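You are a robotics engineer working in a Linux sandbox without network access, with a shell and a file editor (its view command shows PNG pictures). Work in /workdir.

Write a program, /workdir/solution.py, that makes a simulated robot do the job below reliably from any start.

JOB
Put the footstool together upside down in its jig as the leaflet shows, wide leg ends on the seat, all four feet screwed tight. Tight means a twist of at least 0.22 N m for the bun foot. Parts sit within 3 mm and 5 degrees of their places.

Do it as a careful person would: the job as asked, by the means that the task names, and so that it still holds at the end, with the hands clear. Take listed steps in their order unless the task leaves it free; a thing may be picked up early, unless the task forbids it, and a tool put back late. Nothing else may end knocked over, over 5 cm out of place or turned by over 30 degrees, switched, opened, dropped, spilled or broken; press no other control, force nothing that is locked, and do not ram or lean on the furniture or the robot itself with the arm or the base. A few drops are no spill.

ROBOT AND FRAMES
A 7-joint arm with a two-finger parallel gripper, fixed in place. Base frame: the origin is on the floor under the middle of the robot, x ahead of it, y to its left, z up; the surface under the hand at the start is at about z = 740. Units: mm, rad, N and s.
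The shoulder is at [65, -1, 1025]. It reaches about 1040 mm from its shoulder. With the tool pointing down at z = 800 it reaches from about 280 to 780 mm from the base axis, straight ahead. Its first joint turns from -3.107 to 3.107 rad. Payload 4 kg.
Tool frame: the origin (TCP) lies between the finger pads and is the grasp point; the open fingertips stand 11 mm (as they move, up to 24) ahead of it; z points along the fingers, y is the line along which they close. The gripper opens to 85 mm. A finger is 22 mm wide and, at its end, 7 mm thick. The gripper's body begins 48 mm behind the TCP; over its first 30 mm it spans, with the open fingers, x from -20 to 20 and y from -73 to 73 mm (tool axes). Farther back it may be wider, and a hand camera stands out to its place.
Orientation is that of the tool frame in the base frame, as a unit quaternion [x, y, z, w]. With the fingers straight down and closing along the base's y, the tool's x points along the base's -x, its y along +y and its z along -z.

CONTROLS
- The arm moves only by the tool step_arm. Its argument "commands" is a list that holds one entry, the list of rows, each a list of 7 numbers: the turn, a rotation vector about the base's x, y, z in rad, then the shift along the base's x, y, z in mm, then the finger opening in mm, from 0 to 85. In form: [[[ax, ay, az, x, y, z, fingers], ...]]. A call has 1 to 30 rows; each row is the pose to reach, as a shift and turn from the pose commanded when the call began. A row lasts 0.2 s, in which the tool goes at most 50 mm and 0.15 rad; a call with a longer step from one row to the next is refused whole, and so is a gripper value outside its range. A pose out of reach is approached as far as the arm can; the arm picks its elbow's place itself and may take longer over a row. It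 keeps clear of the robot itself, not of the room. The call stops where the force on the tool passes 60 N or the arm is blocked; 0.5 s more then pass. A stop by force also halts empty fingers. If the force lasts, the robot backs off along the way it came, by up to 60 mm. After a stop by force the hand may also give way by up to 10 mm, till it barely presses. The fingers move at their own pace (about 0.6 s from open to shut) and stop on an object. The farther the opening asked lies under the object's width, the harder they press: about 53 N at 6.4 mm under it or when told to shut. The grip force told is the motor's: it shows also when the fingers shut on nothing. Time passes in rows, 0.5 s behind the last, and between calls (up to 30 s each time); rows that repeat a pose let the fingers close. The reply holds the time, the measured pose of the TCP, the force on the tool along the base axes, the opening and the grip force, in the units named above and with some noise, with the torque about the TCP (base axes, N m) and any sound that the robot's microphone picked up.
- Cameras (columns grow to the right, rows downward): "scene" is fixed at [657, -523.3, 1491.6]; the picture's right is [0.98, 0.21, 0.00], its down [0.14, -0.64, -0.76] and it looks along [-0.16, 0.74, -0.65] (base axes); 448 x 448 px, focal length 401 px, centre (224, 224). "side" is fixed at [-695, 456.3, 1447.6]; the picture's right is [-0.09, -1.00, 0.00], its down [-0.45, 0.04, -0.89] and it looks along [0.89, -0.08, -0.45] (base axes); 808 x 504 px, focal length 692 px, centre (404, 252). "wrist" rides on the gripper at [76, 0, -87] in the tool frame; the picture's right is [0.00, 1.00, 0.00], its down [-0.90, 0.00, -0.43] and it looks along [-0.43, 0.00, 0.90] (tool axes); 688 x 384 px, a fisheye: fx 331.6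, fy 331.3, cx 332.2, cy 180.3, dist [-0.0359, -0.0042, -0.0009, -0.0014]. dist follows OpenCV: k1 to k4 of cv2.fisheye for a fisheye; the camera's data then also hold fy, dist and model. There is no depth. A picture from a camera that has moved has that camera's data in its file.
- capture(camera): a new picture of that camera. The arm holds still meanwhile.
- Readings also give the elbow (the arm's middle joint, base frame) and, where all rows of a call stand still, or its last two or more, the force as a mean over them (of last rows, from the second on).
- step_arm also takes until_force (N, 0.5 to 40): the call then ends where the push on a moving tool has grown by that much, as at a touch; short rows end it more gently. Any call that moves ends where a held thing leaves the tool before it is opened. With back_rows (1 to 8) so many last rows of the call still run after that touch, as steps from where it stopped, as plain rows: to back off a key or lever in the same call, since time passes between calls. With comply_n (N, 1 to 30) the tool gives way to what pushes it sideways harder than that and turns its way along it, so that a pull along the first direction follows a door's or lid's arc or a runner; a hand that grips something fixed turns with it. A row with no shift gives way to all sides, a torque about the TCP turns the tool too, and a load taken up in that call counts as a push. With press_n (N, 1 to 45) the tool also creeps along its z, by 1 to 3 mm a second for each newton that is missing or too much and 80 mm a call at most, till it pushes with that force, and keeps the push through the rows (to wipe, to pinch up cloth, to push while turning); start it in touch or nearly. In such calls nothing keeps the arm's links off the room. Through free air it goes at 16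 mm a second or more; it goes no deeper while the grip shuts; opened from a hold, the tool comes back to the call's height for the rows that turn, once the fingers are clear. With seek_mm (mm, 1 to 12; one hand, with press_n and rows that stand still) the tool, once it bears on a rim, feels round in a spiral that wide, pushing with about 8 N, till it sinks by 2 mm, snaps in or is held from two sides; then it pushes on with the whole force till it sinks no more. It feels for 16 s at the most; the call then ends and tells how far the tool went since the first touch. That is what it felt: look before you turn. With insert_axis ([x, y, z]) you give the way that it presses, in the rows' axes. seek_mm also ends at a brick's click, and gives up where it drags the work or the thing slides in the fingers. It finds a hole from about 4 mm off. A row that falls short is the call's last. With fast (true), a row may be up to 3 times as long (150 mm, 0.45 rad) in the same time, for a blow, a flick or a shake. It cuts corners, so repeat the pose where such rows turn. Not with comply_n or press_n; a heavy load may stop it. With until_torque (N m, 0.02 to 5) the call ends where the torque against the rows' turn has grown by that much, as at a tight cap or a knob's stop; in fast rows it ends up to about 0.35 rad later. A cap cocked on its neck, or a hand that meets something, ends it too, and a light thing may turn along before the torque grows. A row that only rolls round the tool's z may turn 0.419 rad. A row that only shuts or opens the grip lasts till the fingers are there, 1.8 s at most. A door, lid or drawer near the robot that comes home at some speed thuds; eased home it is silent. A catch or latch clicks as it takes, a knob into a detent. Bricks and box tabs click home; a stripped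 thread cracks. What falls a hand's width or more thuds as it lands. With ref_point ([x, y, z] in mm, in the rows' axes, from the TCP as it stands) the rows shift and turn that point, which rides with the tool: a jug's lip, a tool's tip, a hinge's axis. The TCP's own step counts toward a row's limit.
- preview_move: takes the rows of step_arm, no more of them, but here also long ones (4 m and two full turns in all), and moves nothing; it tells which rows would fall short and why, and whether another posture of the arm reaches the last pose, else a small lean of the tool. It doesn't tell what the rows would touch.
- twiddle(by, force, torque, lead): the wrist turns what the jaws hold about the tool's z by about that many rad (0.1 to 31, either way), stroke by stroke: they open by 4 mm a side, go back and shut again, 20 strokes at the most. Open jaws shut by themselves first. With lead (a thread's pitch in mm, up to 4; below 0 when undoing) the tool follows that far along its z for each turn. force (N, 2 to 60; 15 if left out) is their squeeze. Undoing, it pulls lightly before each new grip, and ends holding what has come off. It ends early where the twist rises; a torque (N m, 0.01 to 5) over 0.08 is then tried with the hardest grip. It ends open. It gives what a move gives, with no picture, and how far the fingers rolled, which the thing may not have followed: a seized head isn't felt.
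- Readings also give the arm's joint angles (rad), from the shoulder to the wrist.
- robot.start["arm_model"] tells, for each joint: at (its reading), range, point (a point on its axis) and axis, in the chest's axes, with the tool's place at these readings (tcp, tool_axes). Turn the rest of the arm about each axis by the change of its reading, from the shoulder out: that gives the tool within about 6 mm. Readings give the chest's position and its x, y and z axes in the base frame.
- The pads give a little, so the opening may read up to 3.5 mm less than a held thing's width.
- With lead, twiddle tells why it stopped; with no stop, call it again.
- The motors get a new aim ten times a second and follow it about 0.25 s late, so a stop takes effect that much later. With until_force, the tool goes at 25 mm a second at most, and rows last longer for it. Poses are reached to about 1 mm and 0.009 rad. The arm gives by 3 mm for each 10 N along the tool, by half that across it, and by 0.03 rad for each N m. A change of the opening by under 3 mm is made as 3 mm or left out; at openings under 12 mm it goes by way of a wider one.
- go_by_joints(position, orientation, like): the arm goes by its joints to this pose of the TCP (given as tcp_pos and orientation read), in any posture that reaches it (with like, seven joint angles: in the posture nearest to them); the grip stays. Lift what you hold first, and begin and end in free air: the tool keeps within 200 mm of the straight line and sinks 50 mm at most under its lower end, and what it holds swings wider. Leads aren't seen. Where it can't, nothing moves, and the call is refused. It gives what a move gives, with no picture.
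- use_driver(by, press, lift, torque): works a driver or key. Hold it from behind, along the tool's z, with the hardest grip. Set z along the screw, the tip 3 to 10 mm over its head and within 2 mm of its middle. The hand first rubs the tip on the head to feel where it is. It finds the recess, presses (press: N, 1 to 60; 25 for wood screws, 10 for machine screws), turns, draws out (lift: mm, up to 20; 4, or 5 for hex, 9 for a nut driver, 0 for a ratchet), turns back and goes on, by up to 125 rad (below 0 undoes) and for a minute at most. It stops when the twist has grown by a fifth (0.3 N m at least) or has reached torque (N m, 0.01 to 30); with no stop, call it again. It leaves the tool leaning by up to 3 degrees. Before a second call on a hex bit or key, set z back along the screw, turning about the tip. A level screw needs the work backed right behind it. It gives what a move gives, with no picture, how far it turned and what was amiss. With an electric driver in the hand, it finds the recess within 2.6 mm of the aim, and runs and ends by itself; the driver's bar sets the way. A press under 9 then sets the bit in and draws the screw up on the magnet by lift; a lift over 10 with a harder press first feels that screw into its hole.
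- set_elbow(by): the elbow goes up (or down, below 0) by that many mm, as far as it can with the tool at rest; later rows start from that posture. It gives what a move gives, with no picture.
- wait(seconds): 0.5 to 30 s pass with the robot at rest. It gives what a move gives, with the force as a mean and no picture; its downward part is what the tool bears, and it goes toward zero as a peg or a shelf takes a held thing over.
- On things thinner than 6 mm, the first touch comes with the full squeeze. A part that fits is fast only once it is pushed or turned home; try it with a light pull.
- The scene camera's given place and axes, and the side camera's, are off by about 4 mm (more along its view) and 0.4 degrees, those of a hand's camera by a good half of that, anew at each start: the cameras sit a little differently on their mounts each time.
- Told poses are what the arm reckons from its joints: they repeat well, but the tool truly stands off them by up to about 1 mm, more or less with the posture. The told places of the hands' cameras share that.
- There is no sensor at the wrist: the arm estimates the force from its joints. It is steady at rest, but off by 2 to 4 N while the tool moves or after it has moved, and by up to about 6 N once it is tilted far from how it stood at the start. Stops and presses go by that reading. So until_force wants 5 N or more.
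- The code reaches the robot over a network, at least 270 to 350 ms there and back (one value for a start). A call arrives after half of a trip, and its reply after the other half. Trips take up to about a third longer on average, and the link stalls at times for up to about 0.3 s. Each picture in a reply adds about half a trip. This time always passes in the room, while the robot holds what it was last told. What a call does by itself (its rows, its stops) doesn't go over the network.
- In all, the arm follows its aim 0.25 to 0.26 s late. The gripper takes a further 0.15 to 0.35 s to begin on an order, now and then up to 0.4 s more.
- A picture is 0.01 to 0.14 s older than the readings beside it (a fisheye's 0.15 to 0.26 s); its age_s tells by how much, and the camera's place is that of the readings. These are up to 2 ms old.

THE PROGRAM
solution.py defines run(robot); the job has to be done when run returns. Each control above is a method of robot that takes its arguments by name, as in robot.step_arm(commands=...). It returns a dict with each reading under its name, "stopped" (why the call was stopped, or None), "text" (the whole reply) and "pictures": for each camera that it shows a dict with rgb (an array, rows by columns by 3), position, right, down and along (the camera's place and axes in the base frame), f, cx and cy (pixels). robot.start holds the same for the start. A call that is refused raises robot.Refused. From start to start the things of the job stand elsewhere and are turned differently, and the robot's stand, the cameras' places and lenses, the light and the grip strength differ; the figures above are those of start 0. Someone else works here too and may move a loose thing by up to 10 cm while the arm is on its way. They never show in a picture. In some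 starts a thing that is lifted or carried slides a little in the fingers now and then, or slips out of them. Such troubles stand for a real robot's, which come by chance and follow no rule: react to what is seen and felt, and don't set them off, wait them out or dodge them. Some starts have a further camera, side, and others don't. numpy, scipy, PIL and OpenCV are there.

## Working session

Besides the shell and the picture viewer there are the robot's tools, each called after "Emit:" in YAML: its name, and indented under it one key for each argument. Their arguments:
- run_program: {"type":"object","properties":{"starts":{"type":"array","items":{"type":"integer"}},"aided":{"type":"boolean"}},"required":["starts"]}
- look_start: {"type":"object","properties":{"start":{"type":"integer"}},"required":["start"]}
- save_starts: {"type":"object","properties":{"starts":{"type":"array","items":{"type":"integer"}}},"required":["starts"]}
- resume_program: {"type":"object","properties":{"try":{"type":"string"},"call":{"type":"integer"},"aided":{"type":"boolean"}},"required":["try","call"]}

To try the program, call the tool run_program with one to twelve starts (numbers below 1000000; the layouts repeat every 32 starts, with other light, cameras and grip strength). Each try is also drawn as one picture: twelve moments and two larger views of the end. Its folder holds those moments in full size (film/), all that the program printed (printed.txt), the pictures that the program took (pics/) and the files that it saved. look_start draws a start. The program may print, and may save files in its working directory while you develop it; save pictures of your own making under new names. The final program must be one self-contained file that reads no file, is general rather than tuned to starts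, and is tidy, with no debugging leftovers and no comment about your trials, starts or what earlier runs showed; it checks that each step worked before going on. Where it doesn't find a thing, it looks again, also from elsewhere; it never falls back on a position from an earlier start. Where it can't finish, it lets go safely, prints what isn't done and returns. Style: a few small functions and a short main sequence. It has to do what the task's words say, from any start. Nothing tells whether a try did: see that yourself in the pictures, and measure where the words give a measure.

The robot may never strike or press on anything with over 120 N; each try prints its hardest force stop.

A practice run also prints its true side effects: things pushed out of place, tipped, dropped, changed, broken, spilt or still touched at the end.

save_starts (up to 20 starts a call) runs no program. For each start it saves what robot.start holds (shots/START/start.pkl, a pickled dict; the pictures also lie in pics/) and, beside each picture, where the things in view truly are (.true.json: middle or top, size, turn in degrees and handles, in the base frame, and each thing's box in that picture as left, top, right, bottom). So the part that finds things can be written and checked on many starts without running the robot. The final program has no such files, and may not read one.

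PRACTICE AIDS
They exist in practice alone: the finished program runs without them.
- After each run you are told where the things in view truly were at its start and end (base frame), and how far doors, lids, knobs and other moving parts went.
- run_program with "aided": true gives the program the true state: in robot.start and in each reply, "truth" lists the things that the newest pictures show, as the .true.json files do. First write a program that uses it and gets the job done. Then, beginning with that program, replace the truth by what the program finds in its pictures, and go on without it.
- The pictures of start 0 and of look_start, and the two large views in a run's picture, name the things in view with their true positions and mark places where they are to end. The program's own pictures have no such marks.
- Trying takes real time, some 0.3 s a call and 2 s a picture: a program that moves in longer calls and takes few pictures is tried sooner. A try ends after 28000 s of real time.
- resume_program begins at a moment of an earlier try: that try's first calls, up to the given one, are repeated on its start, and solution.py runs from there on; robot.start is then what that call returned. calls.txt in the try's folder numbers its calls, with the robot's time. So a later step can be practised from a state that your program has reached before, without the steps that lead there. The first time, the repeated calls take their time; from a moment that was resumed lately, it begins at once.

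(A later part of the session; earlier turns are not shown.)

```bash
cd /workdir && cat src/d_bench.py
```

```text
# ---------------------------------------------------------------- the bench as the robot knows it

class Bench:
    """The arm, the seat, the parts placed on it and the loose ones last seen."""

    def __init__(self, robot):
        self.robot, self.arm = robot, Arm(robot)
        self.seat, self.mount, self.white = None, np.eye(4), 1.0
        self.placed, self.loose, self.leaflet = [], [], np.zeros((0, 3))

    def look(self, hide_placed=True):
        """A wrist picture, with the fingers and the assembled parts left out."""
        view = View(self.robot.capture(camera="wrist")["pictures"]["wrist"], self.mount, self.white)
        view.tool = view.told @ np.linalg.inv(CAMERA)
        for points in box_points(hand_boxes(self.arm.width)[:10]):
            view.hide(carry(view.tool, points))
        for shape, goal in self.placed if hide_placed else []:
            view.hide(carry(self.seat @ goal, shape.bulk))
        if len(self.leaflet):
            self.carve(view)
        return view

    def carve(self, view):
        """Frees the room kept for the leaflet wherever the picture sees through it to the table."""
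        through = np.float32(view.table | (cv2.blur(view.tones[..., WOOD], (5, 5)) > 0.95)) * (1 - view.hidden)
        self.leaflet = self.leaflet[sample(through, view.project(self.leaflet)[None])[0] < 0.9]

    def look_round(self, centre, reach):
        """Looks for loose parts near a place and brings the list of them up to date."""
        view = self.look()
        near = [part for part in self.loose if np.linalg.norm((part.pose[:3, 3] - centre)[:2]) < reach]
        found = find_parts(view, self.seat, centre, reach, near)

        def outdated(part):
            place = part.pose[:3, 3]
            in_sight = unit(view.eye[:3, 3] - place)[2] > 0.7 and not sample(view.hidden, view.project([[place]]), 1).any()
            return (in_sight and any(part is other for other in near)
                    or any(apart(part.pose, other.pose)[0] < 30 for other in found))
        self.loose = found + [part for part in self.loose if not outdated(part)]
        return found

    def forget(self, part):
        self.loose = [other for other in self.loose if apart(other.pose, part.pose)[0] > 20]

    def obstacles(self):
        return np.vstack([carry(self.seat, JIG), self.leaflet,
                          *[carry(self.seat @ goal, shape.bulk) for shape, goal in self.placed],
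                          *[carry(part.pose, part.shape.bulk) for part in self.loose]])

    def boxes(self):
        """The hand's boxes, and one round the part in it."""
        boxes, held = hand_boxes(self.arm.width), self.arm.held
        if held is None:
            return boxes
        points = within(held.grip, held.shape.bulk)
        return np.vstack([boxes, [[points.min(0), points.max(0)]]])

    def travel(self, goal):
        """Goes up, across and down again, just high enough to clear everything."""
        start, boxes, obstacles = self.arm.aim, self.boxes(), self.obstacles()
        lowest = self.seat[2, 3] + (70 if apart(start, goal)[0] > 40 else -50)
        for height in np.arange(min(start[2, 3], goal[2, 3]), 1150, 20):
            up, down = (drawn_in(raised(pose, max(height - pose[2, 3], 0))) for pose in (start, goal))
            if all(carry(pose, box_points(boxes))[..., 2].min() > lowest and gap(pose, boxes, obstacles) > 18
                   for pose in [up, down] + arc(up, down, 20)):
                break
        else:
            up, down = (drawn_in(raised(pose, max(1150 - pose[2, 3], 0))) for pose in (start, goal))
        way = []
        for first, last in ((start, up), (up, down), (down, goal)):
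            if apart(first, last) > (0.5, 0) or apart(first, last)[1] > 0.002:
                way += way[-1:] + arc(first, last)
        self.arm.follow(way)

    def check_grip(self, view):
        """Measures how the held part sits in the fingers; False if the picture doesn't show it."""
        held = self.arm.held
        slack = (3, 0.2, 4, 0.03, 0.15, 0.01 * (held.shape is STRETCHER), 0.7, 0, 0)
        best = (None, 0)
        for slide, swing in ((0, 0), (7, 0), (0, 0.15), (0, -0.15), (0, 0.35), (0, -0.35)):
            guess = view.tool @ frame(slide * UP, (0, swing, 0)) @ np.linalg.inv(held.grip)
            best = max(best, fit(held.shape, guess, [view], slack)[:2], key=lambda result: result[1])
            if best[1] > 0.6:
                break
        if best[1] > 0.35:
            self.arm.held = held._replace(grip=np.linalg.inv(best[0]) @ view.tool)
            view.hide(carry(best[0], held.shape.bulk))
        return best[1] > 0.35

    def check_seat(self, view):
        """Follows the seat, which has some play in its jig."""
        seat, quality, _ = fit(SEAT, self.seat, [view], (2, 2, 0.7, 0, 0, 0.015))
        if quality > 0.5:
            self.seat = seat


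def seat_guesses(bench):
    """Rough poses of the seat: from the first pictures, then from new ones with the arm elsewhere."""
    pictures = list(bench.robot.start["pictures"].values())
    for angle in (0.0, 0.9, -0.9, 1.6, -1.6, None):
        for picture in pictures:
            guess = rough_seat(View(picture), SEAT_HEIGHT)
            if guess is not None:
                yield guess
        if angle is not None:
            go_high(bench.arm, from_polar(480, angle, 1130, inward=-0.3))
            pictures = [bench.robot.capture(camera=name)["pictures"][name] for name in ("scene", "wrist")]


def go_high(arm, goal):
    """Moves well above the table into a posture with the elbow up."""
    arm.line(drawn_in(raised(arm.aim, max(0, 1100 - arm.aim[2, 3]))))
    try:
        arm.note(arm.robot.go_by_joints(
            position=goal[:3, 3].tolist(), orientation=Rotation.from_matrix(goal[:3, :3]).as_quat().tolist(),
            like=[-float(heading(goal[:3, 3])), 0.3, 0, 1.3, 0, 1.5, 0]))
    except arm.robot.Refused:
        arm.follow(arc(arm.aim, goal))


def find_seat(bench):
    """Finds the seat, then measures it together with the camera's mount and colour cast."""
    for guess in seat_guesses(bench):
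        distance, angle = radius(guess[:3, 3]), heading(guess[:3, 3])
        go_high(bench.arm, from_polar(min(distance, 530), angle, 1110))
        views = [bench.look()]
        seat, quality, _ = fit(SEAT, guess, views, (15, 15, 1, 0, 0, 0.1), (24, 16, 10, 6, 3, 1))
        if quality > 0.5:
            break
    else:
        return False
    bench.seat = seat
    for high, spin in ((1, -2.1), (0, -2.1), (0, 0), (0, 2.1), (1, 2.1)):
        bench.travel(from_polar(min(distance, 530 if high else 630), angle, 1110 if high else 1000, spin))
        views.append(bench.look())
    bench.seat, quality, bench.mount = fit(SEAT, seat, views, (10, 10, 0.5, 0, 0, 0.1, 3, 3, 3, 0.005, 0.005, 0.005))
    cloth = carry(bench.seat, lattice(span(-60, 60, 10), span(-60, 60, 10), [0]))
    colours = np.vstack([sample(view.rgb, view.project(cloth)[None])[0] for view in views]) + 1
    bench.white = np.median(colours / colours.mean(1, keepdims=True), 0)
    leaflet = lattice((178, 200, 222, 244), span(-250, 310, 18), span(-60, 200, 18))
    bench.leaflet = carry(bench.seat, leaflet + np.outer(leaflet[:, 2] + 68, (0.35, 0, 0)))
    for view in views:
        bench.carve(view)
    return quality > 0.5


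# ---------------------------------------------------------------- choosing how to hold a part

# Where the pads meet a part (its x and z), how far that is ahead of the TCP, the width there, and a cost.
HOLDS = {LEG: [(0, 45, 4, 29.6, 0), (0, 45, 13, 29.6, 0.05), (0, 45, 17, 29.6, 0.15),
               (0, -6, 12, 39.4, 0.8), (0, -46, 10, 37, 0.5)],
         FOOT: [(0, 1, 11, 41.6, 0), (0, 3, 13, 41.6, 0.05), (0, 4, 15, 41.6, 0.15)],
         STRETCHER: [(45, 0, 17.5, 26, 0), (45, 1.5, 18.5, 26, 0.05), (45, 2.5, 20, 26, 0.15)]}
Grasp = namedtuple("Grasp", "tool opening held")


def spins(shape):
    """The turns about its z that leave a part looking the same."""
    count = 2 if shape is STRETCHER else 24
    return np.array([frame(turn=2 * np.pi * k / count * UP) for k in range(count)])


def pitch_of(grip):
    """How far the fingers point from along the part's axis towards the camera's side."""
    return np.arctan2(grip[0, 2], -grip[2, 2])


def way_up(tool):
    """The steepest direction in which the pads slide along what is between them."""
    return unit(UP - tool[:3, 1] * tool[2, 1])


def rise_for(shape, goal):
    """How far over its goal a part is when it just meets the tips of the rods."""
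    return ROD_TIP - goal[2, 3] - shape.skin[:, 2].min()


def plan_placing(bench, held, goal, obstacles):
    """The goal, turned about its axis so that the hand can bring the part there; None if it can't."""
    if not -0.35 < pitch_of(held.grip) < 0.65 or held.grip[2, 3] < 0:
        return None
    goals = goal @ spins(held.shape)
    tools = bench.seat @ goals @ held.grip
    fits = reaches(tools) & reaches(raised(tools, rise_for(held.shape, goal) + 14))
    for k in np.argsort(abs(roll(tools))):
        if fits[k] and gap(tools[k], hand_boxes(held.width + 20), obstacles) > 3:
            return goals[k]
    return None


def plan_grasp(bench, part, goal):
    """The handiest grasp of a loose part that is clear of everything; None if there is none."""
    pitches = np.arange(0, 4) * 0.15 if part.shape is STRETCHER else np.arange(-17, 18) * 0.15
    options = [(Held(part.shape, frame((x, 0, z), (0, -pitch, 0)) @ DOWNWARD @ frame(-depth * UP), width),
                cost + pitch ** 2) for x, z, depth, width, cost in HOLDS[part.shape] for pitch in pitches]
    tools = part.pose @ spins(part.shape) @ np.array([held.grip for held, _ in options])[:, None]
    costs = (np.array([cost for _, cost in options])[:, None] + lean(tools) ** 2 + 2 * tools[..., 2, 1] ** 2
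             + 0.04 * roll(tools) ** 2 + 0.05 * wrap(roll(tools) - roll(bench.arm.aim)) ** 2)
    costs[~(reaches(tools) & reaches(raised(tools, 30), 0)) | (lean(tools) > 1.05)] = np.inf
    obstacles, placeable, best = bench.obstacles(), {}, (np.inf, None)
    for k, turn in zip(*np.unravel_index(np.argsort(costs, axis=None)[:1200], costs.shape)):
        if costs[k, turn] >= best[0]:
            break
        held, tool = options[k][0], tools[k, turn]
        if k not in placeable:
            placeable[k] = plan_placing(bench, held, goal, obstacles) is not None
        for spare, cost in ((24, 0), (13, 0.3)):
            cost += costs[k, turn] + (not placeable[k])
            if cost < best[0]:
                room = room_for(tool, held.width, held.width + spare, bench.seat, obstacles)
                cost += 0.08 * max(8 - room, 0) if room > 3 else np.inf
                best = min(best, (cost, Grasp(tool, held.width + spare, held)), key=lambda item: item[0])
    return best[1]


def room_for(tool, width, opening, seat, obstacles):
    """The least gap that the open hand has on its way down to a pose; zero if it can't shut there."""
    boxes = hand_boxes(opening)
    room = 40 * (min(headroom(tool, boxes, seat), headroom(tool, hand_boxes(width), seat)) > 1.2)
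    for height in (0, 15, 35, 60, 90):
        if room > 3:
            room = min(room, gap(frame(height * way_up(tool)) @ tool, boxes, obstacles))
    return room


def plan_parking(bench, avoid):
    """A tool pose that sets the held part down on a free patch of the board, upright if the hand can."""
    held, obstacles = bench.arm.held, np.vstack([bench.obstacles(), *avoid])
    spots = carry(bench.seat, lattice(span(-150, 90, 40), np.r_[span(-385, -185, 40), span(190, 390, 40)], [-56]))
    tilts = {FOOT: (0, 0.2, -0.2, 0.4, -0.4, 1.57, -1.57), LEG: (0, 1.63, -1.63), STRETCHER: (0,)}[held.shape]
    rests = [frame(turn=(0, tilt, 0)) for tilt in tilts]
    rests = np.array([raised(rest, -carry(rest, held.shape.skin[:, :3])[:, 2].min()) for rest in rests])
    poses = np.array([frame(spot) for spot in spots])[:, None, None] @ spins(FOOT)[::2, None] @ rests
    tools, places = poses @ held.grip, poses[..., :3, 3]
    outward = (poses[..., :3, 2] * level(heading(places))).sum(-1)
    costs = (lean(tools) ** 2 + 0.04 * roll(tools) ** 2 + ((radius(places) - 500) / 250) ** 2
             + np.linalg.norm(places - bench.arm.pose[:3, 3], axis=-1) / 800
             + np.where(np.abs(tilts) > 1, 3 + 0.5 * outward, 8 * np.square(tilts)))
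    costs[~reaches(tools) | (lean(tools) > 1.15)] = np.inf
    boxes = np.vstack([hand_boxes(held.width + 20), bench.boxes()[-1:]])
    for k in np.argsort(costs, axis=None)[:min(np.isfinite(costs).sum(), 2000)]:
        tool = tools.reshape(-1, 4, 4)[k]
        if headroom(tool, boxes[:-1], bench.seat) > 1.2 and all(
                gap(raised(tool, height), boxes, obstacles) > 22 for height in (0, 40, 90)):
            return tool
    return None


# ---------------------------------------------------------------- fetching parts

# Places to look at for loose parts, in the seat's frame.
LOOKOUTS = [(0, 300), (-10, -230), (-20, -380), (-140, -300), (130, -390), (-130, 280), (170, 300),
            (0, 0), (0, 480), (-150, 0), (150, 0), (280, -380), (280, 420)]


def search(bench, shape, notch, near):
    """Yields loose parts of a kind, best first, looking from one place after another."""
    targets = sorted(carry(bench.seat, [(x, y, -56) for x, y in LOOKOUTS]), key=lambda place: np.linalg.norm(place - near))
    for target, spin in [(target, 0) for target in targets] + [(target, 1.4) for target in targets[:9]]:
        bench.travel(viewpoint(target, 400, spin))
        found = [part for part in bench.look_round(target, 330) if part.shape is shape]
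        yield from sorted(found, key=lambda part: (part.notch != notch, (part.pose[2, 2] < 0.95) - part.quality
                                                   + radius(part.pose[:3, 3]) / 1000))


def pick(bench, part, goal, notch):
    """Takes a loose part, looking at it again on the way down; False if it isn't there or can't be taken."""
    grasp = plan_grasp(bench, part, goal)
    for _ in range(4):
        place = part.pose[:3, 3]
        hover = drawn_in(frame(100 * way_up(grasp.tool)) @ grasp.tool) if grasp else viewpoint(place, 240)
        bench.travel(hover)
        found = [other for other in bench.look_round(place, 150) if other.shape is part.shape and other.notch == notch]
        if not found:
            return False
        part = min(found, key=lambda other: apart(other.pose, part.pose)[0])
        grasp, before = plan_grasp(bench, part, goal), grasp
        if grasp is None:
            return False
        if before and all(np.less(apart(before.tool, grasp.tool), (15, 0.3))) and close_in(bench, part, grasp):
            return True
    return False


def close_in(bench, part, grasp):
    """Goes down round a part while it stays where it was, and grips it; False leaves the hand open."""
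    arm, tool = bench.arm, grasp.tool
    arm.opening = grasp.opening
    tips = carry(tool, box_points(hand_boxes(grasp.opening)))[..., 2].min()
    above = carry(part.pose, part.shape.bulk)[:, 2].max() - tips + 12
    arm.line(drawn_in(frame(min(above, 100) * way_up(tool)) @ tool))
    for last in (False, True):
        seen, quality, _ = fit(part.shape, part.pose, [bench.look()], (3, 3, 1, 0.03, 0.03, 0.03 * (part.shape is STRETCHER)))
        shift = seen[:3, 3] - part.pose[:3, 3]
        if quality < 0.35 or np.linalg.norm(shift) > 6 or not last and arm.feel(frame(shift * (1, 1, 0)) @ tool) > 3:
            arm.line(drawn_in(frame(30 * way_up(tool)) @ arm.aim))
            return False
    arm.fingers(0)
    if abs(arm.width - grasp.held.width) > 4:
        arm.fingers(grasp.opening)
        return False
    arm.held = grasp.held
    bench.forget(part)
    bench.check_grip(bench.look())
    return True


def park(bench):
    """Sets the held part down on the board and returns it as a loose part; None if there is no room."""
    arm, avoid = bench.arm, []
    for _ in range(4):
        tool = plan_parking(bench, avoid)
        if tool is None:
            break
        bench.travel(drawn_in(raised(tool, 35)))
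        arm.feel(raised(tool, -5))
        shape, pose = arm.held.shape, arm.pose @ np.linalg.inv(arm.held.grip)
        if arm.pose[2, 3] < tool[2, 3] + 7:
            arm.let_go()
            if pose[2, 2] > 0.8 and shape is not STRETCHER:
                pose = frame(pose[:3, 3])
            bench.loose.append(Part(shape, squared(shape, pose, bench.seat), 1, False))
            return bench.loose[-1]
        avoid.append(carry(pose, shape.bulk))
    return None


# ---------------------------------------------------------------- assembling

def onto_rods(bench, goal):
    """Brings the held part over its rods and lowers it till they are in its holes."""
    arm, shape = bench.arm, bench.arm.held.shape
    rise = rise_for(shape, goal)
    holes = lattice([-110.3, 110.3] if shape is STRETCHER else [0], [0], [shape.skin[:, 2].min()])
    offsets = [0 * UP, 0 * UP, *1.6 * level(np.arange(6) * 2.1 + np.repeat([0, 1.05], 3)), *3 * level(np.arange(6) * 1.05)]

    def over(height, offset=0 * UP):
        return frame(offset + (rise + height) * UP) @ bench.seat @ goal @ arm.held.grip

    bench.travel(over(14))
    for offset in offsets:
        for _ in range(3):
            view = bench.look()
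            if not bench.check_grip(view):
                return False
            bench.check_seat(view)
            if too_far(over(10), -3):
                return False
            if all(np.less(apart(arm.pose, over(12)), (5, 0.04))):
                break
            arm.line(over(12))
        arm.line(over(4.5, offset))
        arm.aim = between(arm.aim, arm.pose, 0.6)
        arm.feel(over(-11, offset))
        bench.check_grip(bench.look())
        sunk = within(bench.seat, carry(arm.pose @ np.linalg.inv(arm.held.grip), holes))
        if (sunk[:, 2] < ROD_TIP - 4.5).all() and (abs(abs(sunk[:, :2]) - ROD) < 5).all():
            return True
        arm.line(drawn_in(raised(arm.aim, 4 + max(ROD_TIP + 8 - sunk[:, 2].min(), 0))))
    return False


def slide_home(bench, goal):
    """Lowers the part along its rods till it rests, wiggling it where it catches, and lets go."""
    arm = bench.arm
    height = (bench.seat @ goal @ arm.held.grip)[2, 3]
    for wiggle in (0, 1, 2, 1.5):
        if arm.pose[2, 3] < height + 2.5:
            break
        if wiggle:
            pressed = raised(arm.aim, -3)
            arm.follow([frame(wiggle * level(k * np.pi / 3)) @ pressed for k in range(7)] + [pressed])
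        arm.feel(raised(arm.aim, height - 1.5 - arm.aim[2, 3]))
    arm.let_go()


def seen_at(bench, shape, goal):
    """Looks from above whether a part sits at its goal."""
    pose, here = bench.seat @ goal, bench.arm.aim
    lifted = raised(here, pose[2, 3] + shape.skin[:, 2].max() + 65 - here[2, 3])
    close = np.linalg.norm((here - pose)[:2, 3]) < 60 and bench.arm.held is None
    for tool in (drawn_in(lifted) if close else viewpoint(pose[:3, 3], 240), viewpoint(pose[:3, 3], 260, 1.2)):
        bench.travel(tool)
        seen, quality, _ = fit(shape, pose, [bench.look(hide_placed=False)], (2, 2, 3, 0.02, 0.02, 0.01 * (shape is STRETCHER)))
        if quality > 0.4 and all(np.less(apart(seen, pose), (3, 0.08))):
            return True
    return False


def install(bench, shape, goal, near, notch=False):
    """Fetches a part and puts it at its goal, given in the seat's frame; True when it is seen there."""
    arm, near, parked = bench.arm, carry(bench.seat, (*near, -56)), []
    for _ in range(10):
        try:
            if arm.held is None:
                if not any(pick(bench, part, goal, notch) for part in chain(parked, search(bench, shape, notch, near))):
                    return False
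            turned_goal = plan_placing(bench, arm.held, goal, bench.obstacles())
            if turned_goal is None or not onto_rods(bench, turned_goal):
                parked = [part for part in [park(bench)] if part]
                continue
            slide_home(bench, turned_goal)
        except Upset:
            near, parked = arm.pose[:3, 3], []
            recover(bench)
            if arm.held or np.linalg.norm((arm.pose - bench.seat @ goal)[:2, 3]) > 70:
                continue
        bench.placed.append((shape, goal))
        if shape is FOOT and over_rod(bench, goal) or seen_at(bench, shape, goal):
            return True
        bench.placed.pop()
        near, parked = arm.pose[:3, 3], []
    return False
```

```bash
cd /workdir && cat tmp/vlib.py && echo ------- && cat geo.py && echo ------- && cat lib0.py && echo ------ && cat tmp/show.py && echo ----- && cat tmp/l3.py && ls runs runs/007_start9 shots/0 shots/0/pics
```

```text
import sys; sys.path.insert(0,'.')
from geo import readlog, trueseat, save
exec(open('src/a_base.py').read()+open('src/b_find.py').read())
np.set_printoptions(precision=2,suppress=True,linewidth=200)
import time
CAMERA=frame((75.8,0,-86.6)); _a=np.array([-.43,0,.903]); _a/=np.linalg.norm(_a); CAMERA[:3,:3]=np.array([[0,1,0],np.cross(_a,[0,1,0]),_a]).T
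NAME={'leg':' leg','foot':'bun','stretcher':'stretcher'}
def draw(view,items,z=2):
    im=cv2.resize((255*(view.lens['rgb']/255)**.7).astype('u1'),None,fx=z,fy=z,interpolation=cv2.INTER_CUBIC)
    im[cv2.resize(view.hidden,None,fx=z,fy=z)>.5,1]+=25
    for it in items:
        shape,pose=it[:2]
        pts,_,tones=outline(shape,pose,view)
        for p in view.project(carry(pose,pts)):
            x,y=((p+.5)*z-.5).round().astype(int)
            if 0<=y<im.shape[0] and 0<=x<im.shape[1]: im[y,x]=(0,255,255)
        if len(it)>2: cv2.putText(im,f'{shape.name[0]}{it[2]:.2f}',tuple((view.project(pose[:3,3])*z+[12,0]).astype(int).tolist()),0,.45,(255,255,0),1)
    return im
def calib(L,s):
    c,yaw=trueseat(s); g=frame([*c,808],yaw*UP)
    I=[i for i,(n,k,o) in enumerate(L[:14]) if n=='capture' and 'wrist' in o['pictures']]
    V=[mk(L,i) for i in I]; V=[v for v in V if fit(SEAT,g,[v],[4,4,1,0,0,.02])[1]>.6]
    seat,q,m=fit(SEAT,g,V,[10,10,.7,0,0,.1,2,2,2,.005,.005,.005])
    px=np.vstack([sample(v.rgb,v.project(carry(seat,lattice(span(-60,60,10),span(-60,60,10),[0])))[None])[0] for v in V])
    w=np.median(px/px.mean(1,keepdims=True),0)
    return seat,m,w
def mk(L,i,mount=np.eye(4),white=1.):
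    v=View(L[i][2]['pictures']['wrist'],mount,white)
    w=[o['gripper_width'] for _,_,o in L[:i] if 'gripper_width' in o][-1]
    v.tool=v.told@np.linalg.inv(CAMERA)
    for lo,hi in hand_boxes(w)[:9]: v.hide(carry(v.tool,lattice(*[np.linspace(a,b,3) for a,b in zip(lo,hi)])))
    return v
def sheet(ims,cols=2,out='tmp/a.png'):
    while len(ims)%cols: ims.append(ims[0]*0)
    save(out,np.vstack([np.hstack(ims[i:i+cols]) for i in range(0,len(ims),cols)]))
-------
import numpy as np, cv2, json, pickle, glob
from scipy.spatial.transform import Rotation as Rot
from scipy.optimize import least_squares
def load(path):
    d=json.load(open(path.replace('.png','.json'))); d['rgb']=cv2.imread(path)[:,:,::-1].copy(); return d
def axes(p):
    A=np.array([p['right'],p['down'],p['along']],float); u,_,v=np.linalg.svd(A); return u@v
def project(p,X):
    c=(np.asarray(X,float)-p['position'])@axes(p).T
    if 'dist' not in p: return c[...,:2]/c[...,2:]*p['f']+[p['cx'],p['cy']]
    r=np.hypot(c[...,0],c[...,1])+1e-9; t=np.arctan2(r,c[...,2]); k=p['dist']
    td=t*(1+k[0]*t**2+k[1]*t**4+k[2]*t**6+k[3]*t**8)
    return c[...,:2]*(td/r)[...,None]*[p['f'],p['fy']]+[p['cx'],p['cy']]
def ray(p,uv):
    q=(np.asarray(uv,float)-[p['cx'],p['cy']])/[p['f'],p.get('fy',p['f'])]
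    if 'dist' not in p: c=np.concatenate([q,np.ones_like(q[...,:1])],-1)
    else:
        td=np.hypot(q[...,0],q[...,1])+1e-9; t=td.copy(); k=p['dist']
        for _ in range(8): t=td/(1+k[0]*t**2+k[1]*t**4+k[2]*t**6+k[3]*t**8)
        c=np.concatenate([q*(np.sin(t)/td)[...,None],np.cos(t)[...,None]],-1)
    c=c@axes(p); return c/np.linalg.norm(c,axis=-1,keepdims=True)
def onz(p,uv,z):
    d=ray(p,uv); return p['position']+d*((z-p['position'][2])/d[...,2:])
def ortho(p,o,a,b,wa,wb,s):
    """plane picture: centre o, columns along a, rows along b"""
    i,j=np.meshgrid(np.arange(-wa,wa+1e-6,s),np.arange(-wb,wb+1e-6,s))
    X=np.array(o,float)+i[...,None]*np.array(a,float)+j[...,None]*np.array(b,float)
    uv=project(p,X).astype('f4'); return cv2.remap(p['rgb'],uv[...,0],uv[...,1],cv2.INTER_CUBIC)
def grid(im,wa,wb,s,step=5):
    im=im.copy()
    for k in np.arange(-(wa//step)*step,wa+1,step):
        x=int(round((k+wa)/s)); cv2.line(im,(x,0),(x,12 if k%10 else 20),(0,255,255),1)
        if k%10==0: cv2.putText(im,f'{k:g}',(x-8,32),0,0.35,(0,255,255),1)
    for k in np.arange(-(wb//step)*step,wb+1,step):
        y=int(round((k+wb)/s)); cv2.line(im,(0,y),(12 if k%10 else 20,y),(0,255,255),1)
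        if k%10==0: cv2.putText(im,f'{k:g}',(22,y+4),0,0.35,(0,255,255),1)
    return im
def save(n,im): cv2.imwrite(n,im[:,:,::-1] if im.ndim==3 else im)
def readlog(p):
    f=open(p,'rb'); L=[]
    while True:
        try: L.append(pickle.load(f))
        except EOFError: return L
def truth0(s):
    T={}
    for c in ('scene','side','wrist'):
        for th in json.load(open(f'shots/{s%32}/pics/000_{c}.true.json'))['things']: T[(th['name'],tuple(th['centre']))]=th
    return list(T.values())
def trueseat(s):
    st=[t for t in truth0(s) if 'stretcher' in t['name']][1]
    yaw=np.radians(st['yaw']); u=np.array([np.cos(yaw),np.sin(yaw)]); v=np.array([-u[1],u[0]])
    return np.array(st['centre'][:2])+10*u+260*v, yaw
-------
import numpy as np, pickle, time, cv2
from scipy.spatial.transform import Rotation as Rot
np.set_printoptions(precision=2, suppress=True, linewidth=200)
UP = np.array([0., 0., 1.])
SHOULDER = np.array([60., 0., 1025.])
FLIP = Rot.from_matrix(np.diag([1., -1., -1.]))

def wrap(a): return (a + np.pi) % (2*np.pi) - np.pi
def heading(p): return np.arctan2(p[1]-SHOULDER[1], p[0]-SHOULDER[0])
def level(a): return np.array([np.cos(a), np.sin(a), 0.])
def hand(yaw, lean=0., toward=0.):
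    return Rot.from_rotvec(-lean*level(toward+np.pi/2)) * Rot.from_euler('z', yaw) * FLIP
def polar(p, R):
    h = heading(p); L = Rot.from_euler('z', -h) * R
    z = L.apply(UP); c = np.cross(-UP, z); s = np.linalg.norm(c)
    swing = c / max(s, 1e-9) * np.arctan2(s, -z[2])
    yaw = (Rot.from_rotvec(-swing) * L * FLIP.inv()).as_rotvec()[2]
    return np.array([np.hypot(*(p-SHOULDER)[:2]), h, p[2], yaw, *swing[:2]])
def unpolar(q):
    p = SHOULDER*[1,1,0] + q[0]*level(q[1]) + q[2]*UP
    return p, Rot.from_euler('z', q[1]) * Rot.from_rotvec([q[4], q[5], 0]) * Rot.from_euler('z', q[3]) * FLIP

class Log:
    def __init__(s, robot):
        s.r = robot; s.start = robot.start; s.Refused = robot.Refused; s.n = 0; s.f = open('log.pkl', 'wb')
        pickle.dump(('start', {}, s.start), s.f)
    def __getattr__(s, name):
        def call(**kw):
            o = getattr(s.r, name)(**kw); s.n += 1
            pickle.dump((name, kw, o), s.f); s.f.flush()
            return o
        return call

class Arm:
    def __init__(s, robot):
        s.r = robot; s.g = 85; s.read(robot.start, 1)
    def read(s, o, trust):
        s.last = o; s.at = np.array(o['tcp_pos']); s.Rat = Rot.from_quat(o['orientation'])
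        if trust == 1: s.p, s.R = s.at, s.Rat
        else: s.p = s.p + trust*(s.at-s.p); s.R = Rot.from_rotvec(trust*(s.Rat*s.R.inv()).as_rotvec())*s.R
        return o
    def rows(s, poses, g=None, trust=0.3, **kw):
        s.g = s.g if g is None else g
        rows = [[*map(float, (R*s.R.inv()).as_rotvec()), *map(float, p-s.p), float(s.g)] for p, R in poses]
        o = s.r.step_arm(commands=[rows], **kw)
        s.p, s.R = poses[-1]
        far = np.linalg.norm(s.p-o['tcp_pos']) > 4
        return s.read(o, 1 if o['stopped'] or 'press_n' in kw or far else trust)
    def path(s, p, R=None, step=48):
        R = s.R if R is None else R; p = np.array(p, float)
        dr = (R*s.R.inv()).as_rotvec()
        n = int(max(1, np.ceil(np.linalg.norm(p-s.p)/step), np.ceil(np.linalg.norm(dr)/0.14)))
        return [(s.p+(p-s.p)*k, Rot.from_rotvec(dr*k)*s.R) for k in np.arange(1,n+1)/n]
    def line(s, p, R=None, g=None, step=48, **kw):
        return s.rows(s.path(p, R, step), g, **kw)
    def arc(s, p, R, g=None):
        p = np.array(p, float)
        for _ in range(3):
            a, b = polar(s.p, s.R), polar(p, R)
            for n in range(1, 200):
                P = [unpolar(a+(b-a)*k/n) for k in range(n+1)]
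                if all(np.linalg.norm(x[0]-y[0]) < 49 and (x[1]*y[1].inv()).magnitude() < 0.147 for x, y in zip(P, P[1:])): break
            o = s.rows(P[1:31], g)
            if n <= 30 or o['stopped']: return o
    def grip(s, g):
        return s.rows([(s.p, s.R)], g, trust=0)
    def snap(s):
        o = s.r.capture(camera='wrist'); s.truth = o.get('truth'); return o['pictures']['wrist']
    def say(s, tag):
        o = s.last
        extra = {k: v for k, v in o.items() if k not in ('stopped','text','time_s','tcp_pos','orientation','ft_force','torque','gripper_width','finger_force','joint angles','elbow','chest position','chest axes','truth','pictures',"joints allow a turn about the tool's z of") and not k.startswith('stopped in')}
        print(f"[{s.r.n}] {tag}", o['time_s'], o['tcp_pos'], 'F', o['ft_force'], 'T', o['torque'], 'w', o['gripper_width'], (o['stopped'] or '')[:50], extra or '')
    def home(s, p, R):
        s.line([*s.p[:2], max(s.p[2], 1100)])
        h = heading(p)
        s.read(s.r.go_by_joints(position=list(map(float,p)), orientation=list(map(float,R.as_quat())), like=[float(-h), 0.3, 0, 1.3, 0, 1.5, 0]), 1)
        s.say('home')
CAM = np.array([75.8, 0, -86.6])
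def reaches(p, R): return np.linalg.norm(p - 309.5*R.apply(UP) - SHOULDER) < 715
def view(target, yaw, dist, lean=0., off=0.3):
    while True:
        R = hand(yaw, lean, heading(target))
        p = target - R.apply(CAM + dist*np.array([-np.sin(off), 0, np.cos(off)]))
        if reaches(p, R): return p, R
        lean += 0.05
def seat_of(T):
    st=[t for t in T if 'stretcher' in t['name']][1]
    yaw=np.radians(st['yaw'])
    return np.array([*st['centre'][:2], 808])+10*level(yaw)+260*level(yaw+np.pi/2), yaw
def things(a, name): return [t for t in a.truth if name in t['name']]
def near(a, name, p): return min(things(a, name), key=lambda t: np.linalg.norm(np.array(t['centre'])-p))
------
import sys; sys.path.insert(0,'.')
from geo import *
L=readlog(f'runs/{sys.argv[1]}/log.pkl')
for i in range(int(sys.argv[2]),min(len(L),int(sys.argv[3])+1)):
    n,kw,o=L[i]
    if n=='capture': continue
    k={a:b for a,b in kw.items() if a!='commands'}
    tail=o['text'].split('chest axes')[-1].split('\n',1)[1:] 
    print(i,n[:7],len(kw['commands'][0]) if 'commands' in kw else '',k or '',o.get('time_s'),o.get('tcp_pos'),o.get('ft_force'),'tz',o.get('torque',[0,0,0])[2],'w',o.get('gripper_width'),o.get('finger_force'),(tail[0].replace('\n',' | ')[:int(sys.argv[4]) if len(sys.argv)>4 else 110] if tail else ''))
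-----
import sys; sys.path.insert(0,'.')
from geo import *
for s in range(32):
    c,yaw=trueseat(s); u=np.array([np.cos(yaw),np.sin(yaw)]); v=np.array([-u[1],u[0]])
    r=lambda p: np.hypot(p[0]-60,p[1])
    T=truth0(s)
    def f(n):
        out=[]
        for t in T:
            if n in t['name']:
                d=np.array(t['centre'][:2])-c
                out.append(f"({d@u:.0f},{d@v:.0f} r{r(t['centre']):.0f}"+(f" z{t['centre'][2]:.0f}" if t['centre'][2] not in (807,766) else '')+(f" t{t['tilt']}" if t['tilt'] else '')+')')
        return ''.join(out)
    print(s,c.round().astype(int),round(np.degrees(yaw)),'L',f(' leg'),'F',f('bun'))
runs:
003_start13
004_start1
005_start1
006_start0
006_start13
006_start20
006_start30
007_start1
007_start10
007_start22
007_start24
007_start26
007_start9
008_start9
009_start9
010_start9

runs/007_start9:
calls.txt
dbg.txt
film
film.png
log.pkl
pics
printed.txt
solution.py

shots/0:
pics
start.pkl

shots/0/pics:
000_scene.json
000_scene.png
000_scene.true.json
000_side.json
000_side.png
000_side.true.json
000_wrist.json
000_wrist.png
000_wrist.true.json
```

```bash
cd /workdir && cat solution.py && cat tmp/e3.py | head -120
```

```text
import numpy as np, pickle, time, cv2
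from scipy.spatial.transform import Rotation as Rot
np.set_printoptions(precision=2, suppress=True, linewidth=200)
UP = np.array([0., 0., 1.])
SHOULDER = np.array([60., 0., 1025.])
FLIP = Rot.from_matrix(np.diag([1., -1., -1.]))

def wrap(a): return (a + np.pi) % (2*np.pi) - np.pi
def heading(p): return np.arctan2(p[1]-SHOULDER[1], p[0]-SHOULDER[0])
def level(a): return np.array([np.cos(a), np.sin(a), 0.])
def hand(yaw, lean=0., toward=0.):
    return Rot.from_rotvec(-lean*level(toward+np.pi/2)) * Rot.from_euler('z', yaw) * FLIP
def polar(p, R):
    h = heading(p); L = Rot.from_euler('z', -h) * R
    z = L.apply(UP); c = np.cross(-UP, z); s = np.linalg.norm(c)
    swing = c / max(s, 1e-9) * np.arctan2(s, -z[2])
    yaw = (Rot.from_rotvec(-swing) * L * FLIP.inv()).as_rotvec()[2]
    return np.array([np.hypot(*(p-SHOULDER)[:2]), h, p[2], yaw, *swing[:2]])
def unpolar(q):
    p = SHOULDER*[1,1,0] + q[0]*level(q[1]) + q[2]*UP
    return p, Rot.from_euler('z', q[1]) * Rot.from_rotvec([q[4], q[5], 0]) * Rot.from_euler('z', q[3]) * FLIP

class Log:
    def __init__(s, robot):
        s.r = robot; s.start = robot.start; s.Refused = robot.Refused; s.n = 0; s.f = open('log.pkl', 'wb')
        pickle.dump(('start', {}, s.start), s.f)
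    def __getattr__(s, name):
        def call(**kw):
            o = getattr(s.r, name)(**kw); s.n += 1
            pickle.dump((name, kw, o), s.f); s.f.flush()
            return o
        return call

class Arm:
    def __init__(s, robot):
        s.r = robot; s.g = 85; s.read(robot.start, 1)
    def read(s, o, trust):
        s.last = o; s.at = np.array(o['tcp_pos']); s.Rat = Rot.from_quat(o['orientation'])
        if trust == 1: s.p, s.R = s.at, s.Rat
        else: s.p = s.p + trust*(s.at-s.p); s.R = Rot.from_rotvec(trust*(s.Rat*s.R.inv()).as_rotvec())*s.R
        return o
    def rows(s, poses, g=None, trust=0.3, **kw):
        s.g = s.g if g is None else g
        rows = [[*map(float, (R*s.R.inv()).as_rotvec()), *map(float, p-s.p), float(s.g)] for p, R in poses]
        o = s.r.step_arm(commands=[rows], **kw)
        s.p, s.R = poses[-1]
        far = np.linalg.norm(s.p-o['tcp_pos']) > 4
        return s.read(o, 1 if o['stopped'] or 'press_n' in kw or far else trust)
    def path(s, p, R=None, step=48):
        R = s.R if R is None else R; p = np.array(p, float)
        dr = (R*s.R.inv()).as_rotvec()
        n = int(max(1, np.ceil(np.linalg.norm(p-s.p)/step), np.ceil(np.linalg.norm(dr)/0.14)))
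        return [(s.p+(p-s.p)*k, Rot.from_rotvec(dr*k)*s.R) for k in np.arange(1,n+1)/n]
    def line(s, p, R=None, g=None, step=48, **kw):
        return s.rows(s.path(p, R, step), g, **kw)
    def arc(s, p, R, g=None):
        p = np.array(p, float)
        for _ in range(3):
            a, b = polar(s.p, s.R), polar(p, R)
            for n in range(1, 200):
                P = [unpolar(a+(b-a)*k/n) for k in range(n+1)]
                if all(np.linalg.norm(x[0]-y[0]) < 49 and (x[1]*y[1].inv()).magnitude() < 0.147 for x, y in zip(P, P[1:])): break
            o = s.rows(P[1:31], g)
            if n <= 30 or o['stopped']: return o
    def grip(s, g):
        return s.rows([(s.p, s.R)], g, trust=0)
    def snap(s):
        o = s.r.capture(camera='wrist'); s.truth = o.get('truth'); return o['pictures']['wrist']
    def say(s, tag):
        o = s.last
        extra = {k: v for k, v in o.items() if k not in ('stopped','text','time_s','tcp_pos','orientation','ft_force','torque','gripper_width','finger_force','joint angles','elbow','chest position','chest axes','truth','pictures',"joints allow a turn about the tool's z of") and not k.startswith('stopped in')}
        print(f"[{s.r.n}] {tag}", o['time_s'], o['tcp_pos'], 'F', o['ft_force'], 'T', o['torque'], 'w', o['gripper_width'], (o['stopped'] or '')[:50], extra or '')
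    def home(s, p, R):
        s.line([*s.p[:2], max(s.p[2], 1100)])
        h = heading(p)
        s.read(s.r.go_by_joints(position=list(map(float,p)), orientation=list(map(float,R.as_quat())), like=[float(-h), 0.3, 0, 1.3, 0, 1.5, 0]), 1)
        s.say('home')
CAM = np.array([75.8, 0, -86.6])
def reaches(p, R): return np.linalg.norm(p - 309.5*R.apply(UP) - SHOULDER) < 715
def view(target, yaw, dist, lean=0., off=0.3):
    while True:
        R = hand(yaw, lean, heading(target))
        p = target - R.apply(CAM + dist*np.array([-np.sin(off), 0, np.cos(off)]))
        if reaches(p, R): return p, R
        lean += 0.05
def seat_of(T):
    st=[t for t in T if 'stretcher' in t['name']][1]
    yaw=np.radians(st['yaw'])
    return np.array([*st['centre'][:2], 808])+10*level(yaw)+260*level(yaw+np.pi/2), yaw
def things(a, name): return [t for t in a.truth if name in t['name']]
def near(a, name, p): return min(things(a, name), key=lambda t: np.linalg.norm(np.array(t['centre'])-p))
_dbg = open('dbg.txt', 'w')
def print(*a):
    _dbg.write(' '.join(map(str, a))+'\n'); _dbg.flush()
def brief(t): return (t['centre'], t['yaw'], t['tilt'])
def roll(a, by, dz=0, per=0.41, **kw):
    n = int(np.ceil(abs(by)/per))
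    rows = [[0, 0, float(-by*k/n), 0, 0, dz*k/n, float(a.g)] for k in range(1, n+1)]
    t = time.time()
    o = a.read(a.r.step_arm(commands=[rows], **kw), 1); a.say(f'roll {by} {kw}'); print('   ', o['finger_force'], o['joint angles'][6], o["joints allow a turn about the tool's z of"], o['stopped'], round(time.time()-t))
    return o

def run(robot):
    r = Log(robot)
    a = Arm(r); a.g = 0
    def show():
        a.snap(); print('   ', brief(near(a, 'bun', a.p)))
    c = a.p.copy(); R = a.R
    for d in (1.2, 2.2, 3.5):
        a.line([*a.p[:2], 984], R); a.line(c+[0, d, 15], R); show()
        a.line(c+[0, d, -4], R, step=4, until_force=7); a.say(f'down {d}'); show()
        if a.at[2] > 969:
            a.rows([(a.p, a.R)]*2, press_n=8, seek_mm=4); a.say('seek'); show()
    o = roll(a, 3.4, dz=-0.7, until_torque=0.5); show()
    for k in range(6):
        if o['stopped']: break
        a.g = 52; n = 17
        rows = [[0,0,0,0,0,0,52.]]+[[0,0,6.8*k/n,0,0,0,52.] for k in range(1,n+1)]+[[0,0,6.8,0,0,0,39.5]]
        a.read(r.step_arm(commands=[rows]), 1); a.g = 39.5; a.say('back'); print(a.last['finger_force'])
        o = roll(a, 6.8, dz=-1.35, until_torque=0.5)
        show()
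    for tq in (0.3, 0.45, 0.6, 0.8, 1.1, 1.6):
        o = a.read(r.twiddle(by=1, force=25, torque=tq, lead=1.25), 1); a.say(f'twiddle {tq}'); print(o['stopped']); show()
_dbg = open('dbg.txt', 'w')
def print(*a):
    _dbg.write(' '.join(map(str, a))+'\n'); _dbg.flush()
def brief(t): return (t['centre'], t['yaw'], t['tilt'])
def pick(a, name, p, dz, width, ok, yaw=None, along=0):
    for k in range(5):
        t = near(a, name, p); p = np.array(t['centre'])
        y = heading(p) if yaw is None else yaw
        if yaw is not None: y = yaw + wrap(2*(np.radians(t['yaw'])-yaw))/2
        g = p + dz*UP + along*level(y); lean = 0
        while not reaches(g+[0,0,60], hand(y, lean, heading(p))): lean += 0.05
        R = hand(y, lean, heading(p))
        if a.p[2] < 1000: a.line([*a.p[:2], 1010])
        a.arc([*g[:2], 1010], R, width); a.line(g+[0,0,75], R); a.snap()
        if np.linalg.norm(np.array(near(a, name, p)['centre'])-p) > 1: print('moved at hover', brief(near(a, name, p))); continue
        a.line(g, R, step=30); a.say('at'); a.snap()
        if np.linalg.norm(np.array(near(a, name, p)['centre'])-p) > 1: print('moved at grasp', brief(near(a, name, p))); continue
        a.grip(0); a.say('grip'); a.snap(); print(brief(near(a, name, p)), 'lean', lean)
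        if ok[0] < a.last['gripper_width'] < ok[1]: return lean > 0 or t['tilt'] % 180 > 3
        a.grip(width)
    raise RuntimeError('no pick')
def lost(a, name):
    if a.last['gripper_width'] < 10:
        a.say('LOST'); a.grip(85); a.line([*a.p[:2], 1100]); a.snap(); print([brief(t) for t in things(a, name)]); return True
def wiggle(a, zgoal):
    for r in (1., 2., 3.):
        if a.at[2] < zgoal: return
        p, R = a.p, a.R
        a.rows([(p+r*level(k*np.pi/3), R) for k in range(7)]+[(p, R)], press_n=8); a.say(f'wiggle {r}')
def run(robot):
    a = Arm(Log(robot)); a.truth = T = robot.start['truth']
    c, yaw = seat_of(T); u, v = level(yaw), level(yaw+np.pi/2)
    a.home(*view(c, yaw, 400, 0.3)); a.snap()
    for tg, y, d, lean in [(c, yaw-1.57, 340, 0), (c, yaw, 330, -0.05), (c, yaw+1.57, 340, 0)]:
        a.arc(*view(tg, y, d, lean)); a.snap()
    rods = [c + 78*i*u + 78*j*v + 140*UP for i, j in ((1,-1),(-1,-1),(1,1),(-1,1))]
    free = lambda name: [np.array(t['centre']) for t in things(a, name) if not (np.abs((np.array(t['centre'])-c)[:2]).max() < 125 and t['centre'][2] > 855) and t['centre'][2] > 700]
    for rod in rods:
        for k in range(3):
            L = [p for p in free(' leg') if p[2] > 800]
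            if not L: return
            pick(a, ' leg', min(L, key=lambda p: np.linalg.norm(p-c)), 49, 55, (27, 32))
            a.line(a.p+[0,0,225])
            if lost(a, ' leg'): continue
            R = hand(heading(rod)); t = rod+[0,0,104+8]
            a.arc(t+[0,0,15], R)
            if lost(a, ' leg'): continue
            a.line(t, R); a.say('over'); a.snap(); print(brief(near(a, ' leg', a.p-[0,0,49])), rod)
            a.line(t-[0,0,22], R, step=5, until_force=7); a.say('down')
            if a.last['stopped']:
                a.rows([(a.p, a.R)]*2, press_n=8, seek_mm=5); a.say('seek')
            a.line([*a.p[:2], 913], R, step=25); a.say('down2')
            a.grip(55); a.line([*a.p[:2], 1010], R); a.snap(); print(brief(near(a, ' leg', rod)))
            break
    for tilt, d in ((0, -np.pi/4), (180, np.pi/4)):
        for k in range(3):
            S = [t for t in things(a, 'stretcher') if t['tilt'] == tilt and t['centre'][2] < 800]
            if not S: return
            pick(a, 'stretcher', np.array(S[0]['centre']), 18, 55, (23, 28), yaw, 45)
            a.line(a.p+[0,0,215])
            if lost(a, 'stretcher'): continue
            R = hand(yaw+d); t = c*[1,1,0]+45*level(yaw+d)+[0,0,948+26+8]
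            a.arc(t+[0,0,11], R)
            if lost(a, 'stretcher'): continue
            a.line(t, R); a.say('over'); a.snap(); print(brief(near(a, 'stretcher', a.p)), c)
            a.line([*t[:2], 918+26-5], R, step=5, until_force=8); a.say('down'); a.snap(); print(brief(near(a, 'stretcher', a.p)))
            wiggle(a, 918+26+1.5); a.snap(); print(brief(near(a, 'stretcher', a.p)))
            a.grip(55); a.line([*a.p[:2], 1040], R); a.snap(); print(brief(near(a, 'stretcher', c+[0,0,120])))
            break
    for n, rod in enumerate(rods):
        for k in range(5):
            L = free('bun')
            if not L: return
            odd = pick(a, 'bun', min(L, key=lambda p: np.linalg.norm(p[:2])), 14, 65, (37, 44))
            if odd:
                z = a.p[2]; lean = np.arccos(-a.R.apply(UP)[2]); a.line(a.p+[0,0,60]); s = c-40*u-230*v; s[2] = 785
                R = Rot.from_euler('z', heading(s)-heading(a.p))*a.R
                a.arc(s+[0,0,50], R); a.snap(); a.line(s, R, step=25); a.grip(65); a.line(s+[0,0,60]); a.snap(); print('parked', brief(near(a, 'bun', s))); continue
            a.line(a.p+[0,0,215])
            if lost(a, 'bun'): continue
            R = hand(heading(rod)); t = rod+[0,(0,0,1.5,3)[n],28+8]
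            a.arc(t+[0,0,11], R)
            if lost(a, 'bun'): continue
            a.line(t, R); a.say('over'); a.snap(); print(brief(near(a, 'bun', a.p)), rod)
            a.line(t-[0,0,22], R, step=4, until_force=7); a.say('down'); a.snap(); print(brief(near(a, 'bun', a.p)))
            if n > 0:
                a.rows([(a.p, a.R)]*2, press_n=8, seek_mm=4); a.say('seek'); a.snap(); print(brief(near(a, 'bun', a.p)))
            for j in range(4):
                o = a.read(a.r.twiddle(by=20, force=25, torque=0.4, lead=1.25), 1); a.g = o['gripper_width']; a.say('twiddle'); print(o['text'].split('chest axes')[1].split('\n', 1)[-1], o['joint angles'])
                a.snap(); print(brief(near(a, 'bun', a.p)))
                if near(a, 'bun', a.p)['centre'][2] < 949 and ('twist' in o['text'] or 'torque ag' in o['text']): break
            a.grip(65); a.line([*a.p[:2], 1050]); a.snap(); print(brief(near(a, 'bun', rod)))
            break
    a.arc(*view(c+[0,0,100], yaw, 300, 0.3)); a.snap()
```

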